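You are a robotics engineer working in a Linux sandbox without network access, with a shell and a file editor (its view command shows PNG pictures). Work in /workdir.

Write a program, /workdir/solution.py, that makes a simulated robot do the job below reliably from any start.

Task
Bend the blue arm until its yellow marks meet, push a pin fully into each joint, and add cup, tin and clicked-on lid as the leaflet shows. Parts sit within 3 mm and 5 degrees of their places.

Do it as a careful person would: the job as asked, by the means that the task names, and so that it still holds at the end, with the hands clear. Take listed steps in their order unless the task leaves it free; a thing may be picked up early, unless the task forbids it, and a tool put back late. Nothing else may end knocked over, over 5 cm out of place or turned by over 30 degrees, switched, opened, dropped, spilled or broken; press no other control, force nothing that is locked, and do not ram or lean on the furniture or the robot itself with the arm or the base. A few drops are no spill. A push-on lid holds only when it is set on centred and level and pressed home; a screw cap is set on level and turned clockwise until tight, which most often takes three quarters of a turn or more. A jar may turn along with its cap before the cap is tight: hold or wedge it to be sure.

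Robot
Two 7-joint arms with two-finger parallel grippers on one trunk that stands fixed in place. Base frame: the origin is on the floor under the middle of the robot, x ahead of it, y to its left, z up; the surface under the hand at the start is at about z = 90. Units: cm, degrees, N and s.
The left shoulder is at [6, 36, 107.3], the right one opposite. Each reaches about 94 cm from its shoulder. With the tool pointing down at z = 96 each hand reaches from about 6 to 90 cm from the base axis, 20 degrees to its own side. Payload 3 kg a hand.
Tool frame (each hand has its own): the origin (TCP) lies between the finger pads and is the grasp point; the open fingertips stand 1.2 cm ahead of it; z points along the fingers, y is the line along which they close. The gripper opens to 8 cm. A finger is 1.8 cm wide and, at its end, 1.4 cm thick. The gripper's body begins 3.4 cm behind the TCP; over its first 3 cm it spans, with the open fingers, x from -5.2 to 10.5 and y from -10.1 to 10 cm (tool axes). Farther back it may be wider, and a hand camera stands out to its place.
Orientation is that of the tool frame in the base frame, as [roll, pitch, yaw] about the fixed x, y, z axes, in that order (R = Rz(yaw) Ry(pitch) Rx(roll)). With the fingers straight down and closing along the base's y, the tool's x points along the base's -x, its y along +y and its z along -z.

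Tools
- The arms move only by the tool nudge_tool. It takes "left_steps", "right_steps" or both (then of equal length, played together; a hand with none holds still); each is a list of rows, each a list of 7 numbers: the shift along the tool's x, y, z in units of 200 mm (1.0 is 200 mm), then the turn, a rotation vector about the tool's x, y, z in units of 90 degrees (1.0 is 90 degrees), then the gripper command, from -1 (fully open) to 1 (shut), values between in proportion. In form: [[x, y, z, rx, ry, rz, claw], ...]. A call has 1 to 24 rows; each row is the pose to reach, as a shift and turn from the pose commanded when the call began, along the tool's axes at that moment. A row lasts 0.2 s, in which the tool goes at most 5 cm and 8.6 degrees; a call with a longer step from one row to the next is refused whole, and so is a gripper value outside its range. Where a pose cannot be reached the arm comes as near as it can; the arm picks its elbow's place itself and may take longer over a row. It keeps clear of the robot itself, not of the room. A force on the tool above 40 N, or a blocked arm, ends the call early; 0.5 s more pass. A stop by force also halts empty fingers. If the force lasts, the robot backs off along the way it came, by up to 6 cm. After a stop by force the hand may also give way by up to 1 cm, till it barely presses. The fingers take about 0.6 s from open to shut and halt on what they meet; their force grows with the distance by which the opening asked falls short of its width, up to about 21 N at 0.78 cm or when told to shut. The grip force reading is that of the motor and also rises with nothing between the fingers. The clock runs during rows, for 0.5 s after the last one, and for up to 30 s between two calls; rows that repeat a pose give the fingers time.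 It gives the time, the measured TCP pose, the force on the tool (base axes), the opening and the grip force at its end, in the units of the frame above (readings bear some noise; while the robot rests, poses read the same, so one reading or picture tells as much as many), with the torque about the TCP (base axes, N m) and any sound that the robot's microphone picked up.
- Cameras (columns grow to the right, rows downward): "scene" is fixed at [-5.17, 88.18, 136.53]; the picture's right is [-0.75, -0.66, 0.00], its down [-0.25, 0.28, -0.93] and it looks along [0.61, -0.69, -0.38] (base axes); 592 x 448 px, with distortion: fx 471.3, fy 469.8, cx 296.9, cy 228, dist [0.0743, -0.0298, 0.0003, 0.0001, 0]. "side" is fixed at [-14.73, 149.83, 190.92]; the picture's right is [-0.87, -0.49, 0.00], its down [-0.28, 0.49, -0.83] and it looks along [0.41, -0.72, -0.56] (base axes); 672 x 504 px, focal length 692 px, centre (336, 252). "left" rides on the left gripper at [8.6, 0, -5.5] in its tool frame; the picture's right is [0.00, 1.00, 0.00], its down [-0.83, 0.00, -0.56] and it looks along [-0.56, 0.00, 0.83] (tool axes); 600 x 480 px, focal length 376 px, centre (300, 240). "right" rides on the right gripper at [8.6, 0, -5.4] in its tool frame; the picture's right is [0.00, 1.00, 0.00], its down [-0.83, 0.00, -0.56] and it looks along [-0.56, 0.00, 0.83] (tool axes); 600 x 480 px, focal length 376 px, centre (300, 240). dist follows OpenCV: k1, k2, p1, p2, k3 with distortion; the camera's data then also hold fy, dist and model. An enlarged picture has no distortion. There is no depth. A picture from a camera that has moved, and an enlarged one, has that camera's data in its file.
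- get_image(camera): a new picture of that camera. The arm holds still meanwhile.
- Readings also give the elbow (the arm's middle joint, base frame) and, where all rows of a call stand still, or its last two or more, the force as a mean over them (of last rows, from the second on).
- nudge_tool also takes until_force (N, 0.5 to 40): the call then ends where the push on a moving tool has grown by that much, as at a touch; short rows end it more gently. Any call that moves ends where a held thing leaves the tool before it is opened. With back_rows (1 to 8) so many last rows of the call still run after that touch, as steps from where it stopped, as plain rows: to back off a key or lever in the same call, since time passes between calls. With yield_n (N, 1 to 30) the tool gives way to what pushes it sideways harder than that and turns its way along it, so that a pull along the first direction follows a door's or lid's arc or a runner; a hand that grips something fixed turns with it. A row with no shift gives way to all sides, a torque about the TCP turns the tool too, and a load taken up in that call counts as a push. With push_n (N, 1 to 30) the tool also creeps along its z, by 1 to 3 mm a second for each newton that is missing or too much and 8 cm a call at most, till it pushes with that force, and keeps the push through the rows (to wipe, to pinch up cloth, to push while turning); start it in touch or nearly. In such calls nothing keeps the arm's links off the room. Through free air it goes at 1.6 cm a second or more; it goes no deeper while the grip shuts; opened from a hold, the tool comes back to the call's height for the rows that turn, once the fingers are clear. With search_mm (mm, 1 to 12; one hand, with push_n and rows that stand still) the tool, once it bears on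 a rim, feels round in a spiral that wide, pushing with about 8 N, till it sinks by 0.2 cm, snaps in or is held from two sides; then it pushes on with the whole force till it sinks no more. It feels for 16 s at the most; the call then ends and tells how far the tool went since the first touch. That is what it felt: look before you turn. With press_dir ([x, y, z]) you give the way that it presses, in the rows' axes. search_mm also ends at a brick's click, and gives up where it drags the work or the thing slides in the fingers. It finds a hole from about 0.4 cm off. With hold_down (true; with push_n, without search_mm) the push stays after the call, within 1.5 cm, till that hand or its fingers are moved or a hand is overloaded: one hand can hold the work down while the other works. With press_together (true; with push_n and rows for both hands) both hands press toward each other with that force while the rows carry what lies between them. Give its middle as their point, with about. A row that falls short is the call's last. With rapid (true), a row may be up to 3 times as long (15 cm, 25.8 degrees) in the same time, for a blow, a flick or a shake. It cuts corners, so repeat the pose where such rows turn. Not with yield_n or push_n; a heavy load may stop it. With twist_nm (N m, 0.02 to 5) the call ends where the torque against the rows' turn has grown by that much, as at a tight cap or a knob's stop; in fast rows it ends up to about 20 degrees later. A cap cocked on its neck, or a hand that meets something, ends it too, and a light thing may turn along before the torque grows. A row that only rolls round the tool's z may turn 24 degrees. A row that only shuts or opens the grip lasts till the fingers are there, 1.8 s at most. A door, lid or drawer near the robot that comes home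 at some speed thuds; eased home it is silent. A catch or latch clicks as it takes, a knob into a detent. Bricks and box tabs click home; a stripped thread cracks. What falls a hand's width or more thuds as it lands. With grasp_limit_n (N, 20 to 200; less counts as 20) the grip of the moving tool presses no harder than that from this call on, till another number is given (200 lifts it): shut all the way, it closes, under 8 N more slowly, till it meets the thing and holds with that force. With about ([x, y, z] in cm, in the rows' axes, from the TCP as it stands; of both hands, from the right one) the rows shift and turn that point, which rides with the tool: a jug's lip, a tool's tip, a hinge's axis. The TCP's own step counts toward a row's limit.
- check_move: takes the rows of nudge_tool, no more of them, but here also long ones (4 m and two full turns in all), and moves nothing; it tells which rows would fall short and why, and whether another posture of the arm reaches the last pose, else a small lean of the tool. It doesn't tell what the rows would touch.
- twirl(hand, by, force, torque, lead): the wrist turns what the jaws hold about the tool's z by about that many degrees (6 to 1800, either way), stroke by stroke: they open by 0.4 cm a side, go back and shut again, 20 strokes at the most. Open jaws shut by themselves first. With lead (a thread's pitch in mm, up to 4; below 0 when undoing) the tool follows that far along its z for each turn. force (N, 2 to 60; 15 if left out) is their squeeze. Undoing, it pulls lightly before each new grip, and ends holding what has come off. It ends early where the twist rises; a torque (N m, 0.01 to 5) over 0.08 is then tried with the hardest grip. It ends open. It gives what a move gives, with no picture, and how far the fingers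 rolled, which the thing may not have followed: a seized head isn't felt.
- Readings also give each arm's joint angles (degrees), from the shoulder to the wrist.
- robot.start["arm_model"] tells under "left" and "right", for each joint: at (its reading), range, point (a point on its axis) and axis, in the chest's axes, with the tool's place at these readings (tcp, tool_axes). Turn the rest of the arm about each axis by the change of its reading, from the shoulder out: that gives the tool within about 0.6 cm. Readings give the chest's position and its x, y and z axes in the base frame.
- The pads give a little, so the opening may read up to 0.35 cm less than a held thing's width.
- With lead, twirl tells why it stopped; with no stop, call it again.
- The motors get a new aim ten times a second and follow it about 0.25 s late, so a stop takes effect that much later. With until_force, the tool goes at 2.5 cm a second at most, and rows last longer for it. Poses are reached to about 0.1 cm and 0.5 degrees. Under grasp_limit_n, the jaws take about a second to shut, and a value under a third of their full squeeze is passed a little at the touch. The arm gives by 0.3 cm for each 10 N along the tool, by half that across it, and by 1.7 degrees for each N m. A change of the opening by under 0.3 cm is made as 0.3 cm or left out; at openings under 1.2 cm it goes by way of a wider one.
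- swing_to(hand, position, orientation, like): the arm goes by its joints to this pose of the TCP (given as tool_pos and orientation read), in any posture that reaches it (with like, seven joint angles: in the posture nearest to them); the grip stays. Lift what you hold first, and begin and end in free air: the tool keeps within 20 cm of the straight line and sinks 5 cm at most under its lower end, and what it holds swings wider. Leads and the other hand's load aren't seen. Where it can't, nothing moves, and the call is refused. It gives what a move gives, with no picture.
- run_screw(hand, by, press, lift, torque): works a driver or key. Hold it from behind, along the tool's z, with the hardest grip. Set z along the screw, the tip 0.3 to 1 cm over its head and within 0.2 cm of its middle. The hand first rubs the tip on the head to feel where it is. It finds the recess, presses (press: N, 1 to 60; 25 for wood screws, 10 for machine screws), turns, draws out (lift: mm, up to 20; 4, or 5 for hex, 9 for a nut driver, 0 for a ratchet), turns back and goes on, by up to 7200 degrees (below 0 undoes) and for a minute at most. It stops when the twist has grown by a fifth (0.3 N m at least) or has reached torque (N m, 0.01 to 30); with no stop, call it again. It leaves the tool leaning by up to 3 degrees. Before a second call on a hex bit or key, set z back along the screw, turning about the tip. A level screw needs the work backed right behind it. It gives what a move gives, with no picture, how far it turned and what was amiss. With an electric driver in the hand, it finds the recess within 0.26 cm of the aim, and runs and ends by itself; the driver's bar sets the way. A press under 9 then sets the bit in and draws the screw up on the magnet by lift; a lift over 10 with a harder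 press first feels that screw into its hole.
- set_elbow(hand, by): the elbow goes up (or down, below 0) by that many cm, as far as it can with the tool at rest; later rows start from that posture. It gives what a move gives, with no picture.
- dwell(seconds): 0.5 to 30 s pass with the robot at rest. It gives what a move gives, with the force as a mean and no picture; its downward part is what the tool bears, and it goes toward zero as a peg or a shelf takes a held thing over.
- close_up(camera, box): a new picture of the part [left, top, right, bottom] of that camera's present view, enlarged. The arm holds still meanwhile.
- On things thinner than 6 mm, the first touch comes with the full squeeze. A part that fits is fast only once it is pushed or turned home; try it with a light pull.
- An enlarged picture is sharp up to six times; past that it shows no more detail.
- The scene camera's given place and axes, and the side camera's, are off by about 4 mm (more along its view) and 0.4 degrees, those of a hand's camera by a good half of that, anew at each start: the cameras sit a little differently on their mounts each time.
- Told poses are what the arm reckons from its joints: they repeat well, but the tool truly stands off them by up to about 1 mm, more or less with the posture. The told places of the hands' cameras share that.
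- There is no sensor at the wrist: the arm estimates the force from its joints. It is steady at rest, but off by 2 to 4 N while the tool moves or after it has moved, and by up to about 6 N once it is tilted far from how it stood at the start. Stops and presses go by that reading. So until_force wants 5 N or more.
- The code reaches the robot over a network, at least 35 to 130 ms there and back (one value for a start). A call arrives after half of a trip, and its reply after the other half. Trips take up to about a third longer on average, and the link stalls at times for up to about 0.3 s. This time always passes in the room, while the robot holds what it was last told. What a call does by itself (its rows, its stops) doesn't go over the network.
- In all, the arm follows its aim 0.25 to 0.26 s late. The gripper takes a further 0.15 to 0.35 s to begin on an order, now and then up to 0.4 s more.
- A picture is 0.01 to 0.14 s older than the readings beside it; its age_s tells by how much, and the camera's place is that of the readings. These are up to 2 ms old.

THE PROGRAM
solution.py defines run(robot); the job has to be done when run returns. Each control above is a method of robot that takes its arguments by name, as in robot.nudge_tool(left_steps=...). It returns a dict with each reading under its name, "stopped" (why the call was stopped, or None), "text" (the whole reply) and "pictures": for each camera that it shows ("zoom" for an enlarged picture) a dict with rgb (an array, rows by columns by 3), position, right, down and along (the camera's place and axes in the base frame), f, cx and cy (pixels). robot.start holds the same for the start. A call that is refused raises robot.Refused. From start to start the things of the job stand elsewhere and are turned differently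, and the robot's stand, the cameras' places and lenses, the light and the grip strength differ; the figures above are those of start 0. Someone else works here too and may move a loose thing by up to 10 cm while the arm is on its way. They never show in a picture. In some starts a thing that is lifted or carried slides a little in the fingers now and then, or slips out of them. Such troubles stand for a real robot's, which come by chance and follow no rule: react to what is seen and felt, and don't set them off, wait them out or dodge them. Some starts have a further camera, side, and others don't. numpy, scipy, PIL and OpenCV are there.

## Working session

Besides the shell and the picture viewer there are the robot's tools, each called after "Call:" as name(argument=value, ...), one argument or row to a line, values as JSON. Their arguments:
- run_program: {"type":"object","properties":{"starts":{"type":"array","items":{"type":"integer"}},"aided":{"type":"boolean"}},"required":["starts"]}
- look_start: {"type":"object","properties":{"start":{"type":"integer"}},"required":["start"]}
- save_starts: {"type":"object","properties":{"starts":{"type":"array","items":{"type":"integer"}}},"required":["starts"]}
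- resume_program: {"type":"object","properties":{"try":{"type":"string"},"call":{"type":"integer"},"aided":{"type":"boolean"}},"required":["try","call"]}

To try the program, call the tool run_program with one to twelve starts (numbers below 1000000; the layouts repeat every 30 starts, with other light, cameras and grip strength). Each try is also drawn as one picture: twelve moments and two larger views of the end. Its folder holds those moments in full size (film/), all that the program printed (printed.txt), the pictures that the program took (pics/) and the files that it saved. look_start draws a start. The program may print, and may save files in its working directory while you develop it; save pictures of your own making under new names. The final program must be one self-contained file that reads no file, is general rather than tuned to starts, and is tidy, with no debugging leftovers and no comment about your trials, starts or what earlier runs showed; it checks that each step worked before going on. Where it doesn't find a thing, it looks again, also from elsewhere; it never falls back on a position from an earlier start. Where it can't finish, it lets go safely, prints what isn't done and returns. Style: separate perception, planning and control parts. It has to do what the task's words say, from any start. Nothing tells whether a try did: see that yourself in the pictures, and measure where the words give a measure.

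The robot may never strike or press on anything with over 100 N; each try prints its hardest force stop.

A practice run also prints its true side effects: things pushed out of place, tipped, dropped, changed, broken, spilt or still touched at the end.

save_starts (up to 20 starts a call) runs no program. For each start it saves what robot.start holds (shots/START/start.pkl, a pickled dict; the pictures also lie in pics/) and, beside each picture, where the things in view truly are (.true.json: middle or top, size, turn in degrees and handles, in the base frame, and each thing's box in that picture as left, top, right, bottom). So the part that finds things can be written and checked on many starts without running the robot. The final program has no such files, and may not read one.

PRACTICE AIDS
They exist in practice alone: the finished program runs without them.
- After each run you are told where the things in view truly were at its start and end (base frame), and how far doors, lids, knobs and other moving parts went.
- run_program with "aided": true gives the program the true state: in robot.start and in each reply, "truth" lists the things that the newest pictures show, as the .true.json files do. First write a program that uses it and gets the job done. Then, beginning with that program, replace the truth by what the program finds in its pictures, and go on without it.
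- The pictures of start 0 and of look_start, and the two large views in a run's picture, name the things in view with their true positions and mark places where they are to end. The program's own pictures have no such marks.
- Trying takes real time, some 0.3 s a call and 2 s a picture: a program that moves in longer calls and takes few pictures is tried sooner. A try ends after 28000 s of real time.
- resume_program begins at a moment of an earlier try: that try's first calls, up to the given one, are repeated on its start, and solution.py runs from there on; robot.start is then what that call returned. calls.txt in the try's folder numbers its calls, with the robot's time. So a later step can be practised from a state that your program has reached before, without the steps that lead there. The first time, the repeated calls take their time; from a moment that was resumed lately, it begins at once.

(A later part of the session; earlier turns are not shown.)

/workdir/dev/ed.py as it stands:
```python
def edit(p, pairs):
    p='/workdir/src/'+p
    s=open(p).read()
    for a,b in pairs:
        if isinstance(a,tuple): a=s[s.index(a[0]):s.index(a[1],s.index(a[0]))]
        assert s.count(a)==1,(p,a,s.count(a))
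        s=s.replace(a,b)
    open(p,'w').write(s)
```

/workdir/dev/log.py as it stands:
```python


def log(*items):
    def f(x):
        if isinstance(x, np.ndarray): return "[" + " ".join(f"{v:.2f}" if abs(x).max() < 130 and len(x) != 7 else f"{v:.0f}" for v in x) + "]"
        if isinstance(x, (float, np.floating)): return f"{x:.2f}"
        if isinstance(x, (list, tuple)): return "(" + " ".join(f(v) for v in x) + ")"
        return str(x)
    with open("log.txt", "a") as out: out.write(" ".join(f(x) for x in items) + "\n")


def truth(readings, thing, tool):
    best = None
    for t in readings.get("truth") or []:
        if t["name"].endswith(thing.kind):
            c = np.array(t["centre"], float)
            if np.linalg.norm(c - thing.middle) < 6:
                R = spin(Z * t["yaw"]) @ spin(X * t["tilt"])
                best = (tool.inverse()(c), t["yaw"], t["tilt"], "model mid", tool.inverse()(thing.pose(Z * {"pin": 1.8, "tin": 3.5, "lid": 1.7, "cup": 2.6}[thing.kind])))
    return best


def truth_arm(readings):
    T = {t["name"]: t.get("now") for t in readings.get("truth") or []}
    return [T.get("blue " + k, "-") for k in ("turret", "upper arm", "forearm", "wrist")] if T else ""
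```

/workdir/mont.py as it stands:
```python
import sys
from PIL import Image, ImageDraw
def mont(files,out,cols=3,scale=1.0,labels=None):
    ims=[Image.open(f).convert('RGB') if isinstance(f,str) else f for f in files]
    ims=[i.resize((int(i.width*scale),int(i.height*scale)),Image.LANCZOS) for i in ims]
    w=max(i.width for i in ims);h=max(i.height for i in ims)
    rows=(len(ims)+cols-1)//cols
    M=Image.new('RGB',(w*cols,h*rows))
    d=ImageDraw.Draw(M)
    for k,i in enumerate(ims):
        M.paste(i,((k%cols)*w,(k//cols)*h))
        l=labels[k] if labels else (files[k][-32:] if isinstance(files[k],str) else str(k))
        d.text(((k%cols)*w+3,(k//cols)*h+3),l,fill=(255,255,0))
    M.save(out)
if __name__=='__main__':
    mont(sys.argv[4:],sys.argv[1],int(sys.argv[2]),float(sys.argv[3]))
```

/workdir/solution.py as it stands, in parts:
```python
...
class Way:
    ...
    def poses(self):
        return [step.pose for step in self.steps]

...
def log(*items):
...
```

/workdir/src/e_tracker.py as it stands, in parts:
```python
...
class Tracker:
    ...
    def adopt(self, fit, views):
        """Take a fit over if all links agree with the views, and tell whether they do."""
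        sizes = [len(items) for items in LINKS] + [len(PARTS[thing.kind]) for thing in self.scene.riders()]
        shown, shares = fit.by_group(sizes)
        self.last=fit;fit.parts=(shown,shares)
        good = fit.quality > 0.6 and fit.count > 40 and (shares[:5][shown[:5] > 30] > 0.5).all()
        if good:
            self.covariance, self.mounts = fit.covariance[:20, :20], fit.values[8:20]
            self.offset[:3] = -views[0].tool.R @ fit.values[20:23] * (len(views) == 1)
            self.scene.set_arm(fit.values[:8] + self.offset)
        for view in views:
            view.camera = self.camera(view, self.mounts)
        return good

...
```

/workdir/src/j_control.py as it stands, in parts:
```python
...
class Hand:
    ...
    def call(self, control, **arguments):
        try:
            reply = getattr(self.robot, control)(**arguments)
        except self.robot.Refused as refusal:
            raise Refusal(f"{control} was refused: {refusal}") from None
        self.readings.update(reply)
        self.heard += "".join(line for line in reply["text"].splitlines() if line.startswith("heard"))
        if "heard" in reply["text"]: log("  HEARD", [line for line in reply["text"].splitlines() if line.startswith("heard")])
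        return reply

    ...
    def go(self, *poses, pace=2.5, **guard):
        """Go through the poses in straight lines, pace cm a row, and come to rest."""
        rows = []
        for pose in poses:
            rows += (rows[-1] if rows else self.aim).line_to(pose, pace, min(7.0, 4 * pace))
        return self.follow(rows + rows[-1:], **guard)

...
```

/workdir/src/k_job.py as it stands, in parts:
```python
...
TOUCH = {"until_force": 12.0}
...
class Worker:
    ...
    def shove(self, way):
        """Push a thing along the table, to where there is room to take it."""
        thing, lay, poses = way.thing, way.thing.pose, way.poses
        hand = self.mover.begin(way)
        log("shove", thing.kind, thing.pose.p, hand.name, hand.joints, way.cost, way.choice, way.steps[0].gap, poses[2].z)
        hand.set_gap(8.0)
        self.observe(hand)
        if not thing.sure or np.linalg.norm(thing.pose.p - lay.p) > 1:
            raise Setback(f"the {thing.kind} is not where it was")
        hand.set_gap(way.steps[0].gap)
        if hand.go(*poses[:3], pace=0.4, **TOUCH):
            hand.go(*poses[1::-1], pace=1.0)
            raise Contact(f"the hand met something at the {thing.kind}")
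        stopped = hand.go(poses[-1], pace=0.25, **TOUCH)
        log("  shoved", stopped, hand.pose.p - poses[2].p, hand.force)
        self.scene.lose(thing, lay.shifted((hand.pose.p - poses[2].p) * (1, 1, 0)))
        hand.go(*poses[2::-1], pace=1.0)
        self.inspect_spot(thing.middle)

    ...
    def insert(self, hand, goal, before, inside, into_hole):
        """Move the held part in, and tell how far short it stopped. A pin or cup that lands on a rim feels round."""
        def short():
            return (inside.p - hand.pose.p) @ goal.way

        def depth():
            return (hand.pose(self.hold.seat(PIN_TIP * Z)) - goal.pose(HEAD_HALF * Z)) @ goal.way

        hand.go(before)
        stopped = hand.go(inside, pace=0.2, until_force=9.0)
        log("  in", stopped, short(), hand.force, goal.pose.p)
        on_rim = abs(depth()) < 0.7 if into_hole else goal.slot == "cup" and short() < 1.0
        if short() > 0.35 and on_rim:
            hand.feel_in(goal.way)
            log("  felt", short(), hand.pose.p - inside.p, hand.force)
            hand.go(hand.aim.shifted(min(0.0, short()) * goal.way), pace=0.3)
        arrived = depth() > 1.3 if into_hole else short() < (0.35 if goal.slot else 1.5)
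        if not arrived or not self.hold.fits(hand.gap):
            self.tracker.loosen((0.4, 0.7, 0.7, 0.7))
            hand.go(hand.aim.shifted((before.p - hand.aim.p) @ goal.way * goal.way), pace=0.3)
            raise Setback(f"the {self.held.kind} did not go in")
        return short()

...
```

```bash
cd /workdir; grep -v "^  look\|^  from\|open\|rider" runs/034_start37/log.txt | cut -c1-150 | tail -7; cat src/a_geometry.py src/f_kinematics.py
```

```text
  seen True [66.81 -41.07 90.00] [-0.00 0.00 1.00]
  grip 4.92 [-2.20 1.10 0.80]
  held 0.93 187 ([2.89 -0.04 3.44] [-0.64 0.00 -0.77]) true ([1.24 -0.04 1.45] -47.00 0 model mid [1.24 0.00 1.43])
place cup [-55 -58 90 138 79 27 -17] 2.39 (180 2 0.00) [58.00 -9.71 90.71]
  held 0.93 187 ([2.87 0.03 3.43] [-0.64 0.00 -0.77]) true ([1.18 0.07 1.37] -107.00 1 model mid [1.22 -0.03 1.45])
  in True 0.67 [-3.00 0.40 1.80] [58.07 -9.69 90.80]
  felt 0.04 [-0.25 -0.23 0.04] [0.10 2.50 0.60]
"""Pose the blue training arm, pin its joints, and add tin, lid and cup.

Parts of this file: geometry, shapes, perception, planning, control, the job.
Lengths are in cm, angles in degrees, forces in N, all in the robot's base frame.
"""
import collections
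import contextlib
import copy
import itertools
import math

import cv2
import numpy as np
from scipy.linalg import block_diag
from scipy.spatial.transform import Rotation

# --------------------------------------------------------------------------
# Geometry
# --------------------------------------------------------------------------

X, Y, Z = np.eye(3)
HANDS = ("left", "right")
SIDE = {"left": 1.0, "right": -1.0}
OTHER = {"left": "right", "right": "left"}
TABLE = 90.0


def vec(*values):
    return np.array(values, float)


def unit(v):
    v = np.asarray(v, float)
    return v / np.maximum(np.linalg.norm(v, axis=-1, keepdims=True), 1e-12)


def polar(degrees):
    return vec(math.cos(math.radians(degrees)), math.sin(math.radians(degrees)))


def heading(degrees):
    return np.append(polar(degrees), 0.0)


def azimuth(v):
    return math.degrees(math.atan2(v[1], v[0]))


def angle_between(a, b):
    return math.degrees(math.acos(float(np.clip(unit(a) @ unit(b), -1, 1))))


def spin(degrees):
    """Rotation matrix of a rotation vector that is given in degrees."""
    return cv2.Rodrigues(np.radians(np.asarray(degrees, float)))[0]


def spin_of(matrix):
    return np.degrees(Rotation.from_matrix(matrix).as_rotvec())


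def axes(z, x):
    """Axes with the given z, and with x as near to the given one as can be."""
    z = unit(z)
    x = unit(x - z * (x @ z))
    return np.column_stack([x, np.cross(z, x), z])


def axes_along(z):
    return axes(z, X if abs(unit(z)[0]) < 0.8 else Y)


class Pose:
    """A place p and axes R."""

    def __init__(self, p=(0, 0, 0), R=None):
        self.p = np.array(p, float)
        self.R = np.eye(3) if R is None else R

    def __matmul__(self, other):
        return Pose(self.p + self.R @ other.p, self.R @ other.R)

    def __call__(self, points):
        return np.asarray(points, float) @ self.R.T + self.p

    def inverse(self):
        return Pose(-self.R.T @ self.p, self.R.T)

    def shifted(self, by):
        return Pose(self.p + by, self.R)

    def backed(self, by):
        return self.shifted(-by * self.z)

    def distance(self, other):
        """Length and angle between two poses."""
        return np.linalg.norm(other.p - self.p), np.linalg.norm(spin_of(self.R.T @ other.R))

    def line_to(self, other, step, turn):
        """Evenly spaced poses up to the other one, without this one."""
        length, angle = self.distance(other)
        n = max(1, math.ceil(length / step), math.ceil(angle / turn))
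        twist = spin_of(self.R.T @ other.R)
        return [Pose(self.p + (other.p - self.p) * i / n, self.R @ spin(twist * i / n))
                for i in range(1, n + 1)]

    @property
    def z(self):
        return self.R[:, 2]


def small_pose(six):
    return Pose(six[:3], spin(six[3:6]))


class Solid:
    """A convex body through parallel loops with the same number of corners.

    tint weighs the logarithms of red, green and blue so that the body stands out from what
    lies behind it; it is zero for bare metal and None where the outline is of no use.
    """

    def __init__(self, loops, tint=None, creases=False):
        loops = np.array(loops)
        self.corners, self.numbers = loops.reshape(-1, 3), np.arange(loops.size // 3).reshape(loops.shape[:2])
        self.tint, self.creases = tint, creases
        self.middle = self.corners.mean(0)
        first, n = loops[0], loops.shape[1]
        cap = np.cross(first[n // 3] - first[0], first[2 * n // 3] - first[0])
        sides = np.cross(np.roll(loops[:-1], -1, 1) - loops[:-1], loops[1:] - loops[:-1])
        normals = unit(np.vstack([sides.reshape(-1, 3), cap, cap]))
        anchors = np.vstack([self.corners[:-n], first[0], loops[-1, 0]])
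        self.normals = normals * np.sign(((anchors - self.middle) * normals).sum(1))[:, None]
        self.offsets = (self.normals * anchors).sum(1)

    def clearance(self, points):
        """A lower bound of each point's distance from the body; negative inside."""
        return (points @ self.normals.T - self.offsets).max(-1)

    def hit(self, eye, rays):
        """How many ray lengths from the eye each ray meets the body; inf where it does not."""
        slope = rays @ self.normals.T
        room = self.offsets - self.normals @ eye
        t = room / np.where(np.abs(slope) < 1e-9, 1e-9, slope)
        enter = np.where(slope < 0, t, -np.inf).max(1)
        leave = np.where(slope >= 0, t, np.inf).min(1)
        return np.where((enter < leave) & (enter > 0), enter, np.inf)

    def edges(self, eye):
        """Pairs of corner numbers for the edges that an eye sees as outline or crease."""
        numbers, n = self.numbers, self.numbers.shape[1]
        facing = self.normals @ eye > self.offsets
        sides = facing[:-2].reshape(-1, n)
        faces = np.vstack([np.full(n, facing[-2]), sides, np.full(n, facing[-1])])
        round_shown = (faces[:-1] | faces[1:]) if self.creases else (faces[:-1] != faces[1:])
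        return np.vstack([np.dstack([numbers[:-1], numbers[1:]])[sides != np.roll(sides, 1, 1)],
                          np.dstack([numbers, np.roll(numbers, -1, 1)])[round_shown]])


class Decal:
    """A flat patch on a surface: a mark, a cap or a hole."""

    def __init__(self, loop, normal, tint):
        self.corners, self.normal, self.tint = loop, normal, tint
        self.middle = loop.mean(0)

    def edges(self, eye):
        here = np.arange(len(self.corners))
        facing = unit(eye - self.middle) @ self.normal > 0.3
        return np.column_stack([here, np.roll(here, -1)])[:len(here) if facing else 0]


def circle(radius, centre=(0, 0), n=40):
    a = np.arange(n) * 2 * np.pi / n
    return np.column_stack([np.cos(a), np.sin(a)]) * radius + centre


def rounded(discs, n=48):
    """The outline of the hull of discs, each (u, v, radius)."""
    a = (np.arange(n) + 0.5) * 2 * np.pi / n
    ways = np.column_stack([np.cos(a), np.sin(a)])
    discs = np.asarray(discs, float)
    outer = discs[(ways @ discs[:, :2].T + discs[:, 2]).argmax(1)]
    return outer[:, :2] + ways * outer[:, 2:]


def rectangle(u0, u1, v0, v1):
    return vec((u0, v0), (u1, v0), (u1, v1), (u0, v1))


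def dash(degrees, inner, outer, width, centre=(0, 0)):
    c, s = polar(degrees)
    return rectangle(inner, outer, -width / 2, width / 2) @ vec((c, s), (-s, c)) + centre


def at_x(loop, x):
    return np.column_stack([np.full(len(loop), x), loop])


def at_z(loop, z):
    return np.column_stack([loop, np.full(len(loop), z)])


def slab_x(loop, x0, x1, tint=None):
    return Solid([at_x(loop, x0), at_x(loop, x1)], tint)


def slab_z(loop, z0, z1, tint=None):
    return Solid([at_z(loop, z0), at_z(loop, z1)], tint)


def box(x0, x1, y0, y1, z0, z1, tint=None):
    return slab_z(rectangle(x0, x1, y0, y1), z0, z1, tint)


def lathe(profile, tint=None, creases=False, centre=(0, 0), n=32):
    """A round body about z; its profile lists (z, radius)."""
    return Solid([at_z(circle(radius, centre, n), z) for z, radius in profile], tint, creases)


def drum(z0, z1, radius, tint=None, creases=False, centre=(0, 0), n=40):
    return lathe(((z0, radius), (z1, radius)), tint, creases, centre, n)

# --------------------------------------------------------------------------
# Planning: the robot's kinematics
# --------------------------------------------------------------------------


class Chain:
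    """One of the robot's arms, from the model that the robot tells at the start."""

    def __init__(self, model, chest):
        self.at = np.array(model["at"], float)
        self.low, self.high = np.array(model["range"], float).T
        self.points = chest(model["point"])
        self.axes = unit(np.array(model["axis"], float) @ chest.R.T)
        tool_axes = Rotation.from_matrix(np.array(model["tool_axes"], float).T).as_matrix()
        self.home = chest @ Pose(model["tcp"], tool_axes)
        self.cross = np.array([np.cross(np.eye(3), a) for a in self.axes])
        self.square = self.cross @ self.cross

    def frames(self, q):
        """For joint angles of shape (n, 7): how each link has turned and shifted from the model's."""
        angle = np.radians(q - self.at)[..., None, None]
        turns = np.eye(3) + np.sin(angle) * self.cross + (1 - np.cos(angle)) * self.square
        shifts = self.points - np.einsum("njab,jb->nja", turns, self.points)
        for j in range(1, 7):
            shifts[:, j] = shifts[:, j - 1] + np.einsum("nab,nb->na", turns[:, j - 1], shifts[:, j])
            turns[:, j] = turns[:, j - 1] @ turns[:, j]
        return turns, shifts

    def tool(self, q):
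        turns, shifts = self.frames(np.atleast_2d(q))
        return Pose(shifts[0, 6], turns[0, 6]) @ self.home

    def room(self, q):
        """Degrees to the nearest joint limit."""
        return np.minimum(q - self.low, self.high - q).min(-1)

    def wrist_bend(self, q):
        """Degrees by which the tool's axis stands off the forearm's; near zero the wrist has to spin to follow."""
        turns = self.frames(q)[0]
        cosine = ((turns[:, 4] @ self.axes[4]) * (turns[:, 6] @ self.axes[6])).sum(1)
        return np.degrees(np.arccos(np.abs(cosine).clip(0, 1)))

    def solve(self, places, turns, seeds, steps=40):
        """Joint angles for a batch of tool poses, kept off the limits, and which were reached."""
        q = np.array(seeds, float)
        for step in range(steps + 1):
            R, p = self.frames(q)
            tip = p[:, 6] + R[:, 6] @ self.home.p
            twist = Rotation.from_matrix(turns @ (R[:, 6] @ self.home.R).transpose(0, 2, 1)).as_rotvec()
            error = np.hstack([places - tip, 30 * twist])
            if step == steps:
                return q, np.linalg.norm(error, axis=1) < 0.15
            ways = np.einsum("njab,jb->nja", R, self.axes)
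            arms = tip[:, None] - p - np.einsum("njab,jb->nja", R, self.points)
            J = np.concatenate([np.cross(ways, arms), 30 * ways], 2)
            inverse = J @ np.linalg.inv(J.transpose(0, 2, 1) @ J + 2.0 * np.eye(6))
            away = np.exp((self.low - q) / 15) - np.exp((q - self.high) / 15)
            away *= 0.4 * (step < steps - 8)
            change = away + np.einsum("njk,nk->nj", inverse, error - np.einsum("njk,nj->nk", J, away))
            change = np.degrees(change)
            change *= np.minimum(1, 25 / np.maximum(np.abs(change).max(1, keepdims=True), 1e-9))
            q = np.clip(q + change, self.low + 1, self.high - 1)
```

```bash
cd /workdir; ls pics | head; ls runs | head -8; ls runs/001_start*/pics runs/002_start*/pics 2>/dev/null | grep png | paste -sd' ' | cut -c1-900; ls /tmp/*leaf* 2>/dev/null
```

```text
002_start1
003_start1
004_start1
005_start1
006_start1
007_start1
008_start1
009_start1
000_left.png 000_right.png 000_scene.png 000_side.png 001_zoom.png 002_zoom.png 003_zoom.png 004_zoom.png 005_zoom.png 006_zoom.png 007_zoom.png
```

```bash
cd /workdir; python3 mont.py /tmp/m.png 2 1.0 runs/002_start1/pics/00[1-4]_zoom.png
```

```text
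(no output)
```

View /tmp/m.png

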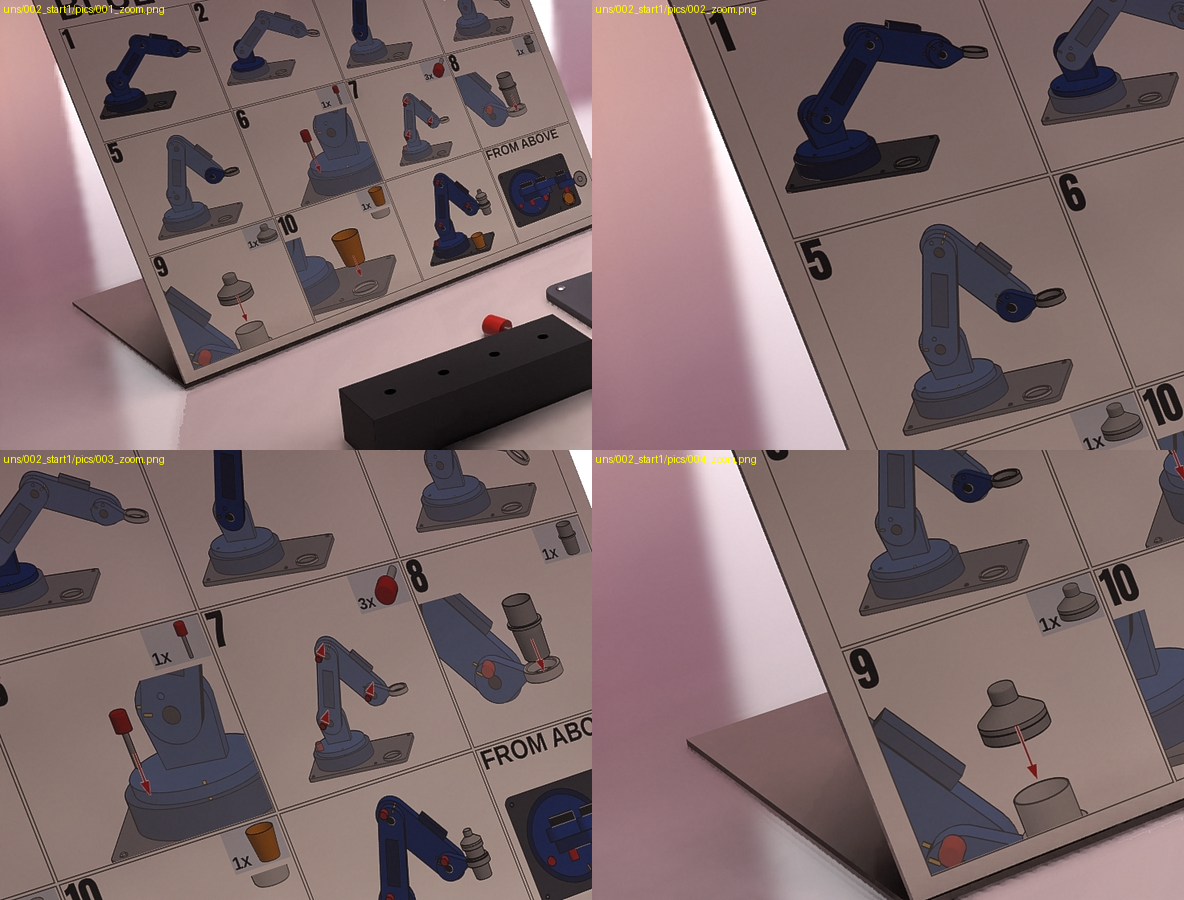

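```bash
cd /workdir/dev; python3 - <<'E'
from ed import edit
edit('e_tracker.py',[('        self.last=fit;fit.parts=(shown,shares)\n','        self.last=fit;fit.parts=(shown,shares)  # dev\n'),
('        self.last=fit\n        return (seat','        self.last=fit  # dev\n        return (seat'),
('        self.last=fit\n        return pose if','        self.last=fit  # dev\n        return pose if')])
edit('j_control.py',[('''if line.startswith("heard")])
        return reply''','''if line.startswith("heard")])  # dev
        return reply''')])
edit('k_job.py',[('''        stopped = hand.go(poses[-1], pace=0.25, **TOUCH)
        log("  shoved", stopped, ''','''        hand.go(poses[-1], pace=0.25, **TOUCH)
        log("  shoved", "-", '''),
('''        stopped = hand.go(inside, pace=0.2, until_force=9.0)
        log("  in", stopped, short()''','''        hand.go(inside, pace=0.2, until_force=9.0)
        log("  in", "-", short()''')])
E
cd ..; cat > final.sh <<'E'
#!/bin/sh
cd /workdir; cat src/*.py | grep -v '^ *log(\|# dev$' > solution.py
E
sh final.sh; python3 -c "import solution"; grep -n "log(\|last\b" solution.py | grep -v "np.log"; awk 'length>120{print FILENAME": "FNR": "length}' solution.py; wc solution.py
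python3 - <<'E'
import ast,re,collections
src=open('/workdir/solution.py').read();t=ast.parse(src)
names=collections.Counter(re.findall(r'[A-Za-z_][A-Za-z_0-9]*',src))
for n in ast.walk(t):
    if isinstance(n,(ast.FunctionDef,ast.ClassDef)) and names[n.name]<2 and not n.name.startswith('__'): print('unused def',n.name)
    if isinstance(n,ast.FunctionDef):
        st={x.id for x in ast.walk(n) if isinstance(x,ast.Name) and isinstance(x.ctx,ast.Store)}|{a.arg for a in n.args.args}
        ld={x.id for x in ast.walk(n) if isinstance(x,ast.Name) and isinstance(x.ctx,ast.Load)}
        if st-ld-{'_','self'}: print(n.name,st-ld-{'_','self'})
for n in t.body:
    if isinstance(n,ast.Assign):
        for x in ast.walk(n):
            if isinstance(x,ast.Name) and isinstance(x.ctx,ast.Store) and names[x.id]<2: print('unused const',x.id)
st=collections.Counter(x.attr for x in ast.walk(t) if isinstance(x,ast.Attribute) and isinstance(x.ctx,ast.Store))
ld=collections.Counter(x.attr for x in ast.walk(t) if isinstance(x,ast.Attribute) and isinstance(x.ctx,ast.Load))
print('attrs never read',[a for a in st if a not in ld])
E
```

```text
352:    """A part, and the view in which it was last seen. One that fills a slot rides on a link of the blue arm."""
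911:    The scene holds the blue arm where it stands relative to the tool's told pose at the last look;
1272:    """Steps for a hand to go through in straight lines. The first and last lie in free air."""
1601:    """Where a part is to go, the direction and length of its last run, and the slot and link that take it."""
2275:        """A way to put the held part down, for how it and its slot were last seen to stand."""
2414:        """Look for missing parts of a kind, beginning where they were last."""
solution.py: 447: 125
solution.py: 883: 121
solution.py: 1497: 125
solution.py: 1639: 127
solution.py: 2468: 122
  2543  14470 121641 solution.py
sighted {'view'}
unused const LIGHT
attrs never read []
```

```bash
cd /workdir; ls; ls src dev | head -80; cat final.sh; cat build.sh; wc -l src/*.py solution.py; awk 'length>120{print FILENAME":"FNR": "$0}' src/*.py
```

```text
__pycache__
build.sh
dev
final.sh
mont.py
pics
runs
shots
solution.py
src
start0
tab.py
dev:
ba0.py
c1.py
c10.py
c11.py
c12.py
c13.py
c14.py
c15.py
c16.py
c2.py
c3.py
c4.py
c5.py
c6.py
c7.py
c8.py
c9.py
cam.npy
data.py
e1.py
e2.py
e3.py
e4.py
e5.py
e6.py
e7.py
e8.py
ed.py
env.py
fitpin.py
fitrev.py
fitshape.py
gen.py
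handview.py
hard.txt
hardset.py
ik1.py
lib0.py
lib1.py
log.py
null1.py
ov.py
ov2.py
ov3.py
s_cup.py
s_cup2.py
s_drop.py
s_search.py
s_see.py
shape.json
shape0.py
sl.sh
t1.py
t2.py
t3.py
t4.py
tb.py
tc.py
tf.py
th.py
th1.py
th2.py
th3.py
th4.py
th5.py
tpick.py
tpin0.py
tpin1.py
tplan.py
tq.py
tr.py
tscene.py
tv.py
tv2.py
util.py
v1.py

src:
a_geometry.py
#!/bin/sh
cd /workdir; cat src/*.py | grep -v '^ *log(\|# dev$' > solution.py
cd /workdir; cat src/*.py dev/log.py > solution.py; python3 -m py_compile solution.py
   222 src/a_geometry.py
   228 src/b_shapes.py
   220 src/c_edges.py
   103 src/d_find.py
   112 src/d_parts.py
   212 src/e_tracker.py
    64 src/f_kinematics.py
   282 src/g_motion.py
    27 src/g_move_looks.py
   443 src/h_ways.py
   173 src/j_control.py
   481 src/k_job.py
  2543 solution.py
  5110 total
src/b_shapes.py:225:         solids += [Solid([np.insert(pad, 1, sign * (gap / 2 + y), 1) for y in (-margin / 3, PAD_THICKNESS + margin)], METAL),
src/d_parts.py:110:         pose, fit = best_of([(pose, fit)] + [fit_part(kind, Pose(pose.p, spin(Z * turn) @ pose.R), views, others, spread,
src/g_motion.py:227:         log("   open", bool(self.clear_ways([copy.copy(way.with_room(0.0, 0.0))])), self.track(hand, [way], postures[hand][None].copy(), postures)[0])
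src/h_ways.py:31:     sides = [(side, 0.0) for side in (90, 98, 106, 113, 120, 130, 140)] + [(side, 0.7) for side in (150, 156, 162, 170, 180)]
src/h_ways.py:173:     spots = balls(np.arange(36, 56, 3), np.arange(max(-45, scene.arm[1] - 55), min(45, scene.arm[1] + 33), 3), (TABLE + 2,), 0)
src/j_control.py:63:         if "heard" in reply["text"]: log("  HEARD", [line for line in reply["text"].splitlines() if line.startswith("heard")])  # dev
src/k_job.py:43:         log("  look", view.shows_arm, self.scene.arm, " ".join("%d" % min(9, 10 * q) if n > 12 else "-" for n, q in zip(*self.tracker.last.parts)), self.tracker.last.count, [(t.kind, t.pose.p) for t in self.scene.things if not t.sure], truth_arm(self.mover.readings))
src/k_job.py:62:         log("survey", self.scene.arm, self.tracker.mounts, [(t.kind, t.pose.p) for t in self.scene.things], [(k, p.p, azimuth(p.R[:, 0])) for k, (_, p) in self.scene.furniture.items()])
src/k_job.py:171:         log("shove", thing.kind, thing.pose.p, hand.name, hand.joints, way.cost, way.choice, way.steps[0].gap, poses[2].z)
src/k_job.py:201:         log("  held", self.tracker.last.quality, self.tracker.last.count, pose and ((view.tool.inverse() @ pose).p, (view.tool.inverse() @ pose).z), "true", truth(self.mover.readings, thing, view.tool))
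src/k_job.py:405:         way = self.transfers.onward(*load, goals) or self.transfers.onward(*load, table_goals(self.scene, worker.held, 4))
```

```bash
cd /workdir; sh final.sh; sed -n 1,460p solution.py
```

```text
"""Pose the blue training arm, pin its joints, and add tin, lid and cup.

Parts of this file: geometry, shapes, perception, planning, control, the job.
Lengths are in cm, angles in degrees, forces in N, all in the robot's base frame.
"""
import collections
import contextlib
import copy
import itertools
import math

import cv2
import numpy as np
from scipy.linalg import block_diag
from scipy.spatial.transform import Rotation

# --------------------------------------------------------------------------
# Geometry
# --------------------------------------------------------------------------

X, Y, Z = np.eye(3)
HANDS = ("left", "right")
SIDE = {"left": 1.0, "right": -1.0}
OTHER = {"left": "right", "right": "left"}
TABLE = 90.0


def vec(*values):
    return np.array(values, float)


def unit(v):
    v = np.asarray(v, float)
    return v / np.maximum(np.linalg.norm(v, axis=-1, keepdims=True), 1e-12)


def polar(degrees):
    return vec(math.cos(math.radians(degrees)), math.sin(math.radians(degrees)))


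def heading(degrees):
    return np.append(polar(degrees), 0.0)


def azimuth(v):
    return math.degrees(math.atan2(v[1], v[0]))


def angle_between(a, b):
    return math.degrees(math.acos(float(np.clip(unit(a) @ unit(b), -1, 1))))


def spin(degrees):
    """Rotation matrix of a rotation vector that is given in degrees."""
    return cv2.Rodrigues(np.radians(np.asarray(degrees, float)))[0]


def spin_of(matrix):
    return np.degrees(Rotation.from_matrix(matrix).as_rotvec())


def axes(z, x):
    """Axes with the given z, and with x as near to the given one as can be."""
    z = unit(z)
    x = unit(x - z * (x @ z))
    return np.column_stack([x, np.cross(z, x), z])


def axes_along(z):
    return axes(z, X if abs(unit(z)[0]) < 0.8 else Y)


class Pose:
    """A place p and axes R."""

    def __init__(self, p=(0, 0, 0), R=None):
        self.p = np.array(p, float)
        self.R = np.eye(3) if R is None else R

    def __matmul__(self, other):
        return Pose(self.p + self.R @ other.p, self.R @ other.R)

    def __call__(self, points):
        return np.asarray(points, float) @ self.R.T + self.p

    def inverse(self):
        return Pose(-self.R.T @ self.p, self.R.T)

    def shifted(self, by):
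        return Pose(self.p + by, self.R)

    def backed(self, by):
        return self.shifted(-by * self.z)

    def distance(self, other):
        """Length and angle between two poses."""
        return np.linalg.norm(other.p - self.p), np.linalg.norm(spin_of(self.R.T @ other.R))

    def line_to(self, other, step, turn):
        """Evenly spaced poses up to the other one, without this one."""
        length, angle = self.distance(other)
        n = max(1, math.ceil(length / step), math.ceil(angle / turn))
        twist = spin_of(self.R.T @ other.R)
        return [Pose(self.p + (other.p - self.p) * i / n, self.R @ spin(twist * i / n))
                for i in range(1, n + 1)]

    @property
    def z(self):
        return self.R[:, 2]


def small_pose(six):
    return Pose(six[:3], spin(six[3:6]))


class Solid:
    """A convex body through parallel loops with the same number of corners.

    tint weighs the logarithms of red, green and blue so that the body stands out from what
    lies behind it; it is zero for bare metal and None where the outline is of no use.
    """

    def __init__(self, loops, tint=None, creases=False):
        loops = np.array(loops)
        self.corners, self.numbers = loops.reshape(-1, 3), np.arange(loops.size // 3).reshape(loops.shape[:2])
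        self.tint, self.creases = tint, creases
        self.middle = self.corners.mean(0)
        first, n = loops[0], loops.shape[1]
        cap = np.cross(first[n // 3] - first[0], first[2 * n // 3] - first[0])
        sides = np.cross(np.roll(loops[:-1], -1, 1) - loops[:-1], loops[1:] - loops[:-1])
        normals = unit(np.vstack([sides.reshape(-1, 3), cap, cap]))
        anchors = np.vstack([self.corners[:-n], first[0], loops[-1, 0]])
        self.normals = normals * np.sign(((anchors - self.middle) * normals).sum(1))[:, None]
        self.offsets = (self.normals * anchors).sum(1)

    def clearance(self, points):
        """A lower bound of each point's distance from the body; negative inside."""
        return (points @ self.normals.T - self.offsets).max(-1)

    def hit(self, eye, rays):
        """How many ray lengths from the eye each ray meets the body; inf where it does not."""
        slope = rays @ self.normals.T
        room = self.offsets - self.normals @ eye
        t = room / np.where(np.abs(slope) < 1e-9, 1e-9, slope)
        enter = np.where(slope < 0, t, -np.inf).max(1)
        leave = np.where(slope >= 0, t, np.inf).min(1)
        return np.where((enter < leave) & (enter > 0), enter, np.inf)

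    def edges(self, eye):
        """Pairs of corner numbers for the edges that an eye sees as outline or crease."""
        numbers, n = self.numbers, self.numbers.shape[1]
        facing = self.normals @ eye > self.offsets
        sides = facing[:-2].reshape(-1, n)
        faces = np.vstack([np.full(n, facing[-2]), sides, np.full(n, facing[-1])])
        round_shown = (faces[:-1] | faces[1:]) if self.creases else (faces[:-1] != faces[1:])
        return np.vstack([np.dstack([numbers[:-1], numbers[1:]])[sides != np.roll(sides, 1, 1)],
                          np.dstack([numbers, np.roll(numbers, -1, 1)])[round_shown]])


class Decal:
    """A flat patch on a surface: a mark, a cap or a hole."""

    def __init__(self, loop, normal, tint):
        self.corners, self.normal, self.tint = loop, normal, tint
        self.middle = loop.mean(0)

    def edges(self, eye):
        here = np.arange(len(self.corners))
        facing = unit(eye - self.middle) @ self.normal > 0.3
        return np.column_stack([here, np.roll(here, -1)])[:len(here) if facing else 0]


def circle(radius, centre=(0, 0), n=40):
    a = np.arange(n) * 2 * np.pi / n
    return np.column_stack([np.cos(a), np.sin(a)]) * radius + centre


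def rounded(discs, n=48):
    """The outline of the hull of discs, each (u, v, radius)."""
    a = (np.arange(n) + 0.5) * 2 * np.pi / n
    ways = np.column_stack([np.cos(a), np.sin(a)])
    discs = np.asarray(discs, float)
    outer = discs[(ways @ discs[:, :2].T + discs[:, 2]).argmax(1)]
    return outer[:, :2] + ways * outer[:, 2:]


def rectangle(u0, u1, v0, v1):
    return vec((u0, v0), (u1, v0), (u1, v1), (u0, v1))


def dash(degrees, inner, outer, width, centre=(0, 0)):
    c, s = polar(degrees)
    return rectangle(inner, outer, -width / 2, width / 2) @ vec((c, s), (-s, c)) + centre


def at_x(loop, x):
    return np.column_stack([np.full(len(loop), x), loop])


def at_z(loop, z):
    return np.column_stack([loop, np.full(len(loop), z)])


def slab_x(loop, x0, x1, tint=None):
    return Solid([at_x(loop, x0), at_x(loop, x1)], tint)


def slab_z(loop, z0, z1, tint=None):
    return Solid([at_z(loop, z0), at_z(loop, z1)], tint)


def box(x0, x1, y0, y1, z0, z1, tint=None):
    return slab_z(rectangle(x0, x1, y0, y1), z0, z1, tint)


def lathe(profile, tint=None, creases=False, centre=(0, 0), n=32):
    """A round body about z; its profile lists (z, radius)."""
    return Solid([at_z(circle(radius, centre, n), z) for z, radius in profile], tint, creases)


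def drum(z0, z1, radius, tint=None, creases=False, centre=(0, 0), n=40):
    return lathe(((z0, radius), (z1, radius)), tint, creases, centre, n)

# --------------------------------------------------------------------------
# Shapes of the parts and of the robot's hand
# --------------------------------------------------------------------------

BLUE = (-0.5, -0.5, 1.0)
NOT_BLUE = (0.5, 0.5, -1.0)
HOLE = (0.0, 0.0, -1.0)
DARK = (-0.33, -0.33, -0.33)
LIGHT = (0.33, 0.33, 0.33)
METAL = (0.0, 0.0, 0.0)
RED = (1.0, -0.5, -0.5)
ORANGE = (1.0, 0.0, -1.0)

# The blue arm, drawn with its marks together. Its frame stands on the table under the turret's
# axis, x runs along the three level joints, and the arm reaches toward -y.
JOINTS = ("turret", "shoulder", "elbow", "wrist")
# How far a pinned level joint gives under a load.
PLAY = 3.9
JOINT_RANGES = ((-45, 60), (-30, 45), (-90, 15), (-45, 75))
PLATE = (-9.0, 8.5, -17.5, 9.0)
PLATE_TOP, BASE_TOP, TURRET_TOP = 0.75, 3.8, 5.0
SHOULDER = vec(0, 10.5)
ELBOW = 17 * polar(110)
WRIST = 14 * polar(235)
FRONT = (-2.15, -0.38)
BACK = (-0.13, 1.9)
WRIST_RING = vec(-1.25, -6.7, 0.58)
CUP_RING = vec(-5.8, -13.5, 1.35)
# For each joint: the link that has the mouth of its pin's hole, the mouth, and the way in.
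HOLES = (
    (1, np.append(5.52 * polar(121.9), TURRET_TOP), -Z),
    (2, np.append(FRONT[0], 1.9 * polar(80)), X),
    (2, np.append(FRONT[0], ELBOW + 1.9 * polar(70)), X),
    (4, np.append(FRONT[0], 1.9 * polar(90)), X),
)


def blue_arm_links():
    """Solids and decals of base, turret, upper arm, forearm and wrist, each in its own frame."""
    def face_mark(degrees, inner, outer, centre, x):
        return Decal(at_x(dash(degrees, inner, outer, 0.36, centre), x), -X, NOT_BLUE)

    def top_mark(inner, outer, z):
        return Decal(at_z(dash(195, inner, outer, 0.36), z), Z, NOT_BLUE)

    def cap(centre):
        return Decal(at_x(circle(0.86, centre, 20), FRONT[0] - 0.09), -X, NOT_BLUE)

    def hole(joint):
        _, mouth, way = HOLES[joint]
        return Decal(Pose(mouth, axes_along(way))(at_z(circle(0.33, n=12), 0)), -way, HOLE)

    def motor(centre):
        return slab_x(circle(2.3, centre, 16), BACK[1], 3.5)

    origin, r = vec(0, 0), 1.25
    plate = [(x, y, r) for x in (PLATE[0] + r, PLATE[1] - r) for y in (PLATE[2] + r, PLATE[3] - r)]
    c, s = polar(235)
    cover = rectangle(4.15, 10.3, 3.0, 4.5) @ vec((c, s), (s, -c))
    base = [slab_z(rounded(plate, 16), 0, PLATE_TOP, DARK), drum(PLATE_TOP, BASE_TOP, 7.47, BLUE),
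            top_mark(6.67, 7.43, BASE_TOP), drum(PLATE_TOP, CUP_RING[2], 2.42, centre=CUP_RING[:2], n=16)]
    turret = [drum(BASE_TOP, TURRET_TOP, 6.58, BLUE),
              slab_x(rounded([(*SHOULDER, 3.57), (-2.9, TURRET_TOP, 0.1), (2.9, TURRET_TOP, 0.1)]), *BACK, BLUE),
              motor(SHOULDER), top_mark(5.36, 6.56, TURRET_TOP), hole(0),
              face_mark(10, 2.85, 3.52, SHOULDER, BACK[0])]
    upper = [slab_x(rounded([(0, 0, 2.8), (*ELBOW, 2.56)]), *FRONT, BLUE), cap(origin), cap(ELBOW), hole(1), hole(2),
             face_mark(10, 1.78, 2.62, origin, FRONT[0]), face_mark(125, 1.57, 2.41, ELBOW, FRONT[0])]
    forearm = [slab_x(rounded([(0, 0, 3.28), (*WRIST, 3.18)]), *BACK, BLUE), slab_x(cover, 0.3, 1.6, BLUE),
               motor(origin), motor(WRIST),
               face_mark(125, 2.54, 3.17, origin, BACK[0]), face_mark(40, 2.51, 3.12, WRIST, BACK[0])]
    wrist = [slab_x(rounded([(0, 0, 2.51), (-3.18, 0, 0.99)]), *FRONT, BLUE), cap(origin), hole(3),
             face_mark(40, 1.56, 2.41, origin, FRONT[0]),
             drum(-WRIST_RING[2], WRIST_RING[2], 2.56, METAL, True, WRIST_RING[:2], 24)]
    return base, turret, upper, forearm, wrist


LINKS = blue_arm_links()


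def link_poses(values):
    """Frames of the five links for values (x, y, z, yaw, and the four joint angles)."""
    poses = [Pose(values[:3], spin(Z * values[3]))]
    for pivot, axis, angle in zip((vec(0, 0), SHOULDER, ELBOW, WRIST), (Z, X, X, X), values[4:8]):
        poses.append(poses[-1] @ Pose(np.append(0, pivot), spin(axis * angle)))
    return poses


def with_angle(values, joint, angle):
    values = np.array(values, float)
    values[4 + joint] = angle
    return values


def blue_arm(values, links=5):
    return [(item, pose) for items, pose in zip(LINKS[:links], link_poses(values)) for item in items]


# A pin's frame lies in the middle of its head, with z toward the tip. Tin, lid and cup have
# their frames in the middle of the foot, with z up.
HEAD_RADIUS, HEAD_HALF, SHAFT_RADIUS, PIN_TIP = 0.8, 0.9, 0.3, 4.5
SHAFT = PIN_TIP - HEAD_HALF
TIN_FLANGE, TIN_TOP, LID_FOOT, LID_TOP, CUP_TOP = 4.08, 7.0, 6.2, 3.4, 5.25
PARTS = {
    "pin": [lathe(((-HEAD_HALF, 0.68), (-0.78, HEAD_RADIUS), (0.78, HEAD_RADIUS), (HEAD_HALF, 0.68)), RED, n=24),
            lathe(((HEAD_HALF, SHAFT_RADIUS), (PIN_TIP - 0.3, SHAFT_RADIUS), (PIN_TIP, 0.15)), METAL, n=12)],
    "tin": [lathe(((0, 1.7), (TIN_FLANGE, 2.0)), METAL), drum(TIN_FLANGE, 4.35, 2.35, METAL, n=32),
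            drum(4.35, TIN_TOP, 2.0, METAL, n=32), Decal(at_z(circle(1.9, n=32), TIN_TOP), Z, DARK)],
    "lid": [drum(0, 1.22, 2.35, METAL, True, n=32), lathe(((1.22, 2.35), (2.0, 0.88))),
            lathe(((2.0, 0.88), (LID_TOP - 0.12, 0.88), (LID_TOP, 0.76)), METAL, n=24)],
    "cup": [lathe(((0, 1.78), (CUP_TOP, 2.54)), ORANGE)],
}
# Spheres along each part's axis, as (z, radius), that stand for it while it is carried.
BULK = {"pin": ((-0.3, 0.9), (0.3, 0.9), (1.6, 0.4), (2.4, 0.4), (3.3, 0.4), (4.2, 0.4)),
        "tin": ((1.4, 2.0), (4.2, 2.4), (5.6, 2.2)), "lid": ((1.0, 2.4), (2.6, 1.1)),
        "cup": ((1.5, 2.2), (4.0, 2.7))}

HOLDER = box(-8.5, 8.5, -2.5, 2.5, 0, 4, DARK)
# The leaflet's frame lies in the middle of its lower edge, with x leading behind it.
LEAFLET_WIDTH, LEAFLET_RISE = 42.0, vec(13.5, 0, 26.5)
LEAFLET = Solid([at_z(rectangle(-1, 20, -23, 23), 0), at_z(rectangle(12.5, 15.5, -23, 23), 27)])


def frame_on(place, axis):
    """A frame for a round thing, with x up where the thing lies."""
    return Pose(place, axes(axis, X if abs(axis[2]) > 0.75 else Z))


class Thing:
    """A part, and the view in which it was last seen. One that fills a slot rides on a link of the blue arm."""

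    def __init__(self, kind, pose, view=None):
        self.kind, self.pose, self.view = kind, pose, view
        self.slot = self.link = self.seat = None
        self.sure = True

    def placed(self, pose=None):
        return [(item, pose or self.pose) for item in PARTS[self.kind]]

    def solids(self, pose):
        return [(item, pose) for item in PARTS[self.kind] if isinstance(item, Solid)]

    def skin(self):
        return corners_of(self.placed())[::5]

    def bulk(self):
        return np.array([(*self.pose(Z * z), radius) for z, radius in BULK[self.kind]])

    @property
    def middle(self):
        return self.bulk()[:, :3].mean(0)


class Scene:
    """What is known of the things on the table."""

    def __init__(self):
        self.arm = None
        self.things = []
        self.furniture = {}

    def loose(self, kind):
        return [thing for thing in self.things if thing.kind == kind and thing.link is None]

    def riders(self):
        return [thing for thing in self.things if thing.link is not None]

    def filler(self, slot):
        return next((thing for thing in self.things if thing.slot == slot), None)

    def attach(self, thing, pose, slot, link):
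        thing.pose, thing.slot, thing.link = pose, slot, link
        thing.seat = link_poses(self.arm)[link].inverse() @ pose

    def lose(self, thing, guess):
        thing.pose, thing.slot, thing.link, thing.sure = guess, None, None, False

    def set_arm(self, values):
        self.arm = np.array(values, float)
        for thing in self.riders():
            thing.pose = link_poses(self.arm)[thing.link] @ thing.seat

    def floor_at(self, spot):
        """The height of the table, or of the blue arm's plate, under a spot."""
        x, y, _ = link_poses(self.arm)[0].inverse()(spot)
        return TABLE + PLATE_TOP * (PLATE[0] < x < PLATE[1] and PLATE[2] < y < PLATE[3])

    def assembly(self, arm, links=5, without=()):
        """The first links of the blue arm with the parts that ride on them, for given values."""
        frames = link_poses(arm)
        return blue_arm(arm, links) + [part for thing in self.riders() if thing.link < links and thing not in without
                                       for part in thing.placed(frames[thing.link] @ thing.seat)]

    def solids(self, without=(), arm=None, links=5):
        """All placed solids but those of some things, with the blue arm as it is or as given."""
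        placed = self.assembly(self.arm if arm is None else arm, links, without) + list(self.furniture.values())
        placed += [part for thing in self.things if thing.link is None and thing not in without
                   for part in thing.placed()]
        return [(item, pose) for item, pose in placed if isinstance(item, Solid)]


# Where a hand's camera is meant to sit in the tool's frame.
CAMERA = Pose((8.6, 0, -5.45), axes(vec(-0.563, 0, 0.826), Y))


# A finger's pad in the tool's x and z: the centre and radius of its rounded corners, and where it begins.
PAD_CORNER, PAD_ROUND, PAD_BACK, PAD_THICKNESS = vec(0.41, 0, 0.73), 0.47, -0.55, 1.42


def fingertip(way):
    """The point of the shut fingers that leads when they move along a direction in the tool's frame."""
    return PAD_CORNER * (np.sign(way[0].round(3)), 0, 1) + PAD_ROUND * unit(way * (1, 0, 1))


def finger_solids(gap, margin=0.0):
    """The two fingers in the tool's frame."""
    x, _, z = PAD_CORNER
    pad = rounded([(side * u, v, radius + margin) for side in (1, -1)
                   for u, v, radius in ((x, z, PAD_ROUND), (x + PAD_ROUND - 0.02, PAD_BACK + 0.02, 0.02))], 24)
    solids = []
    for sign in (1, -1):
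        def section(half, inner, outer, z):
            span = sorted((sign * (gap / 2 + inner - margin), sign * (gap / 2 + outer + margin)))
            return at_z(rectangle(-half - margin, half + margin, *span), z)
        solids += [Solid([np.insert(pad, 1, sign * (gap / 2 + y), 1) for y in (-margin / 3, PAD_THICKNESS + margin)], METAL),
                   Solid([section(1.0, 0.8, 1.6, PAD_BACK + 0.1), section(1.1, 1.0, 2.8, -2.4)]),
                   Solid([section(1.1, 1.0, 2.8, -2.4), section(1.1, 1.0, 2.8, -3.6)])]
    return solids

# --------------------------------------------------------------------------
# Perception: pictures, and fitting shapes to the edges in them
# --------------------------------------------------------------------------


class View:
    """A picture of a hand's camera, with the tool's pose and the fingers' opening."""

    def __init__(self, picture, hand, tool, gap):
```

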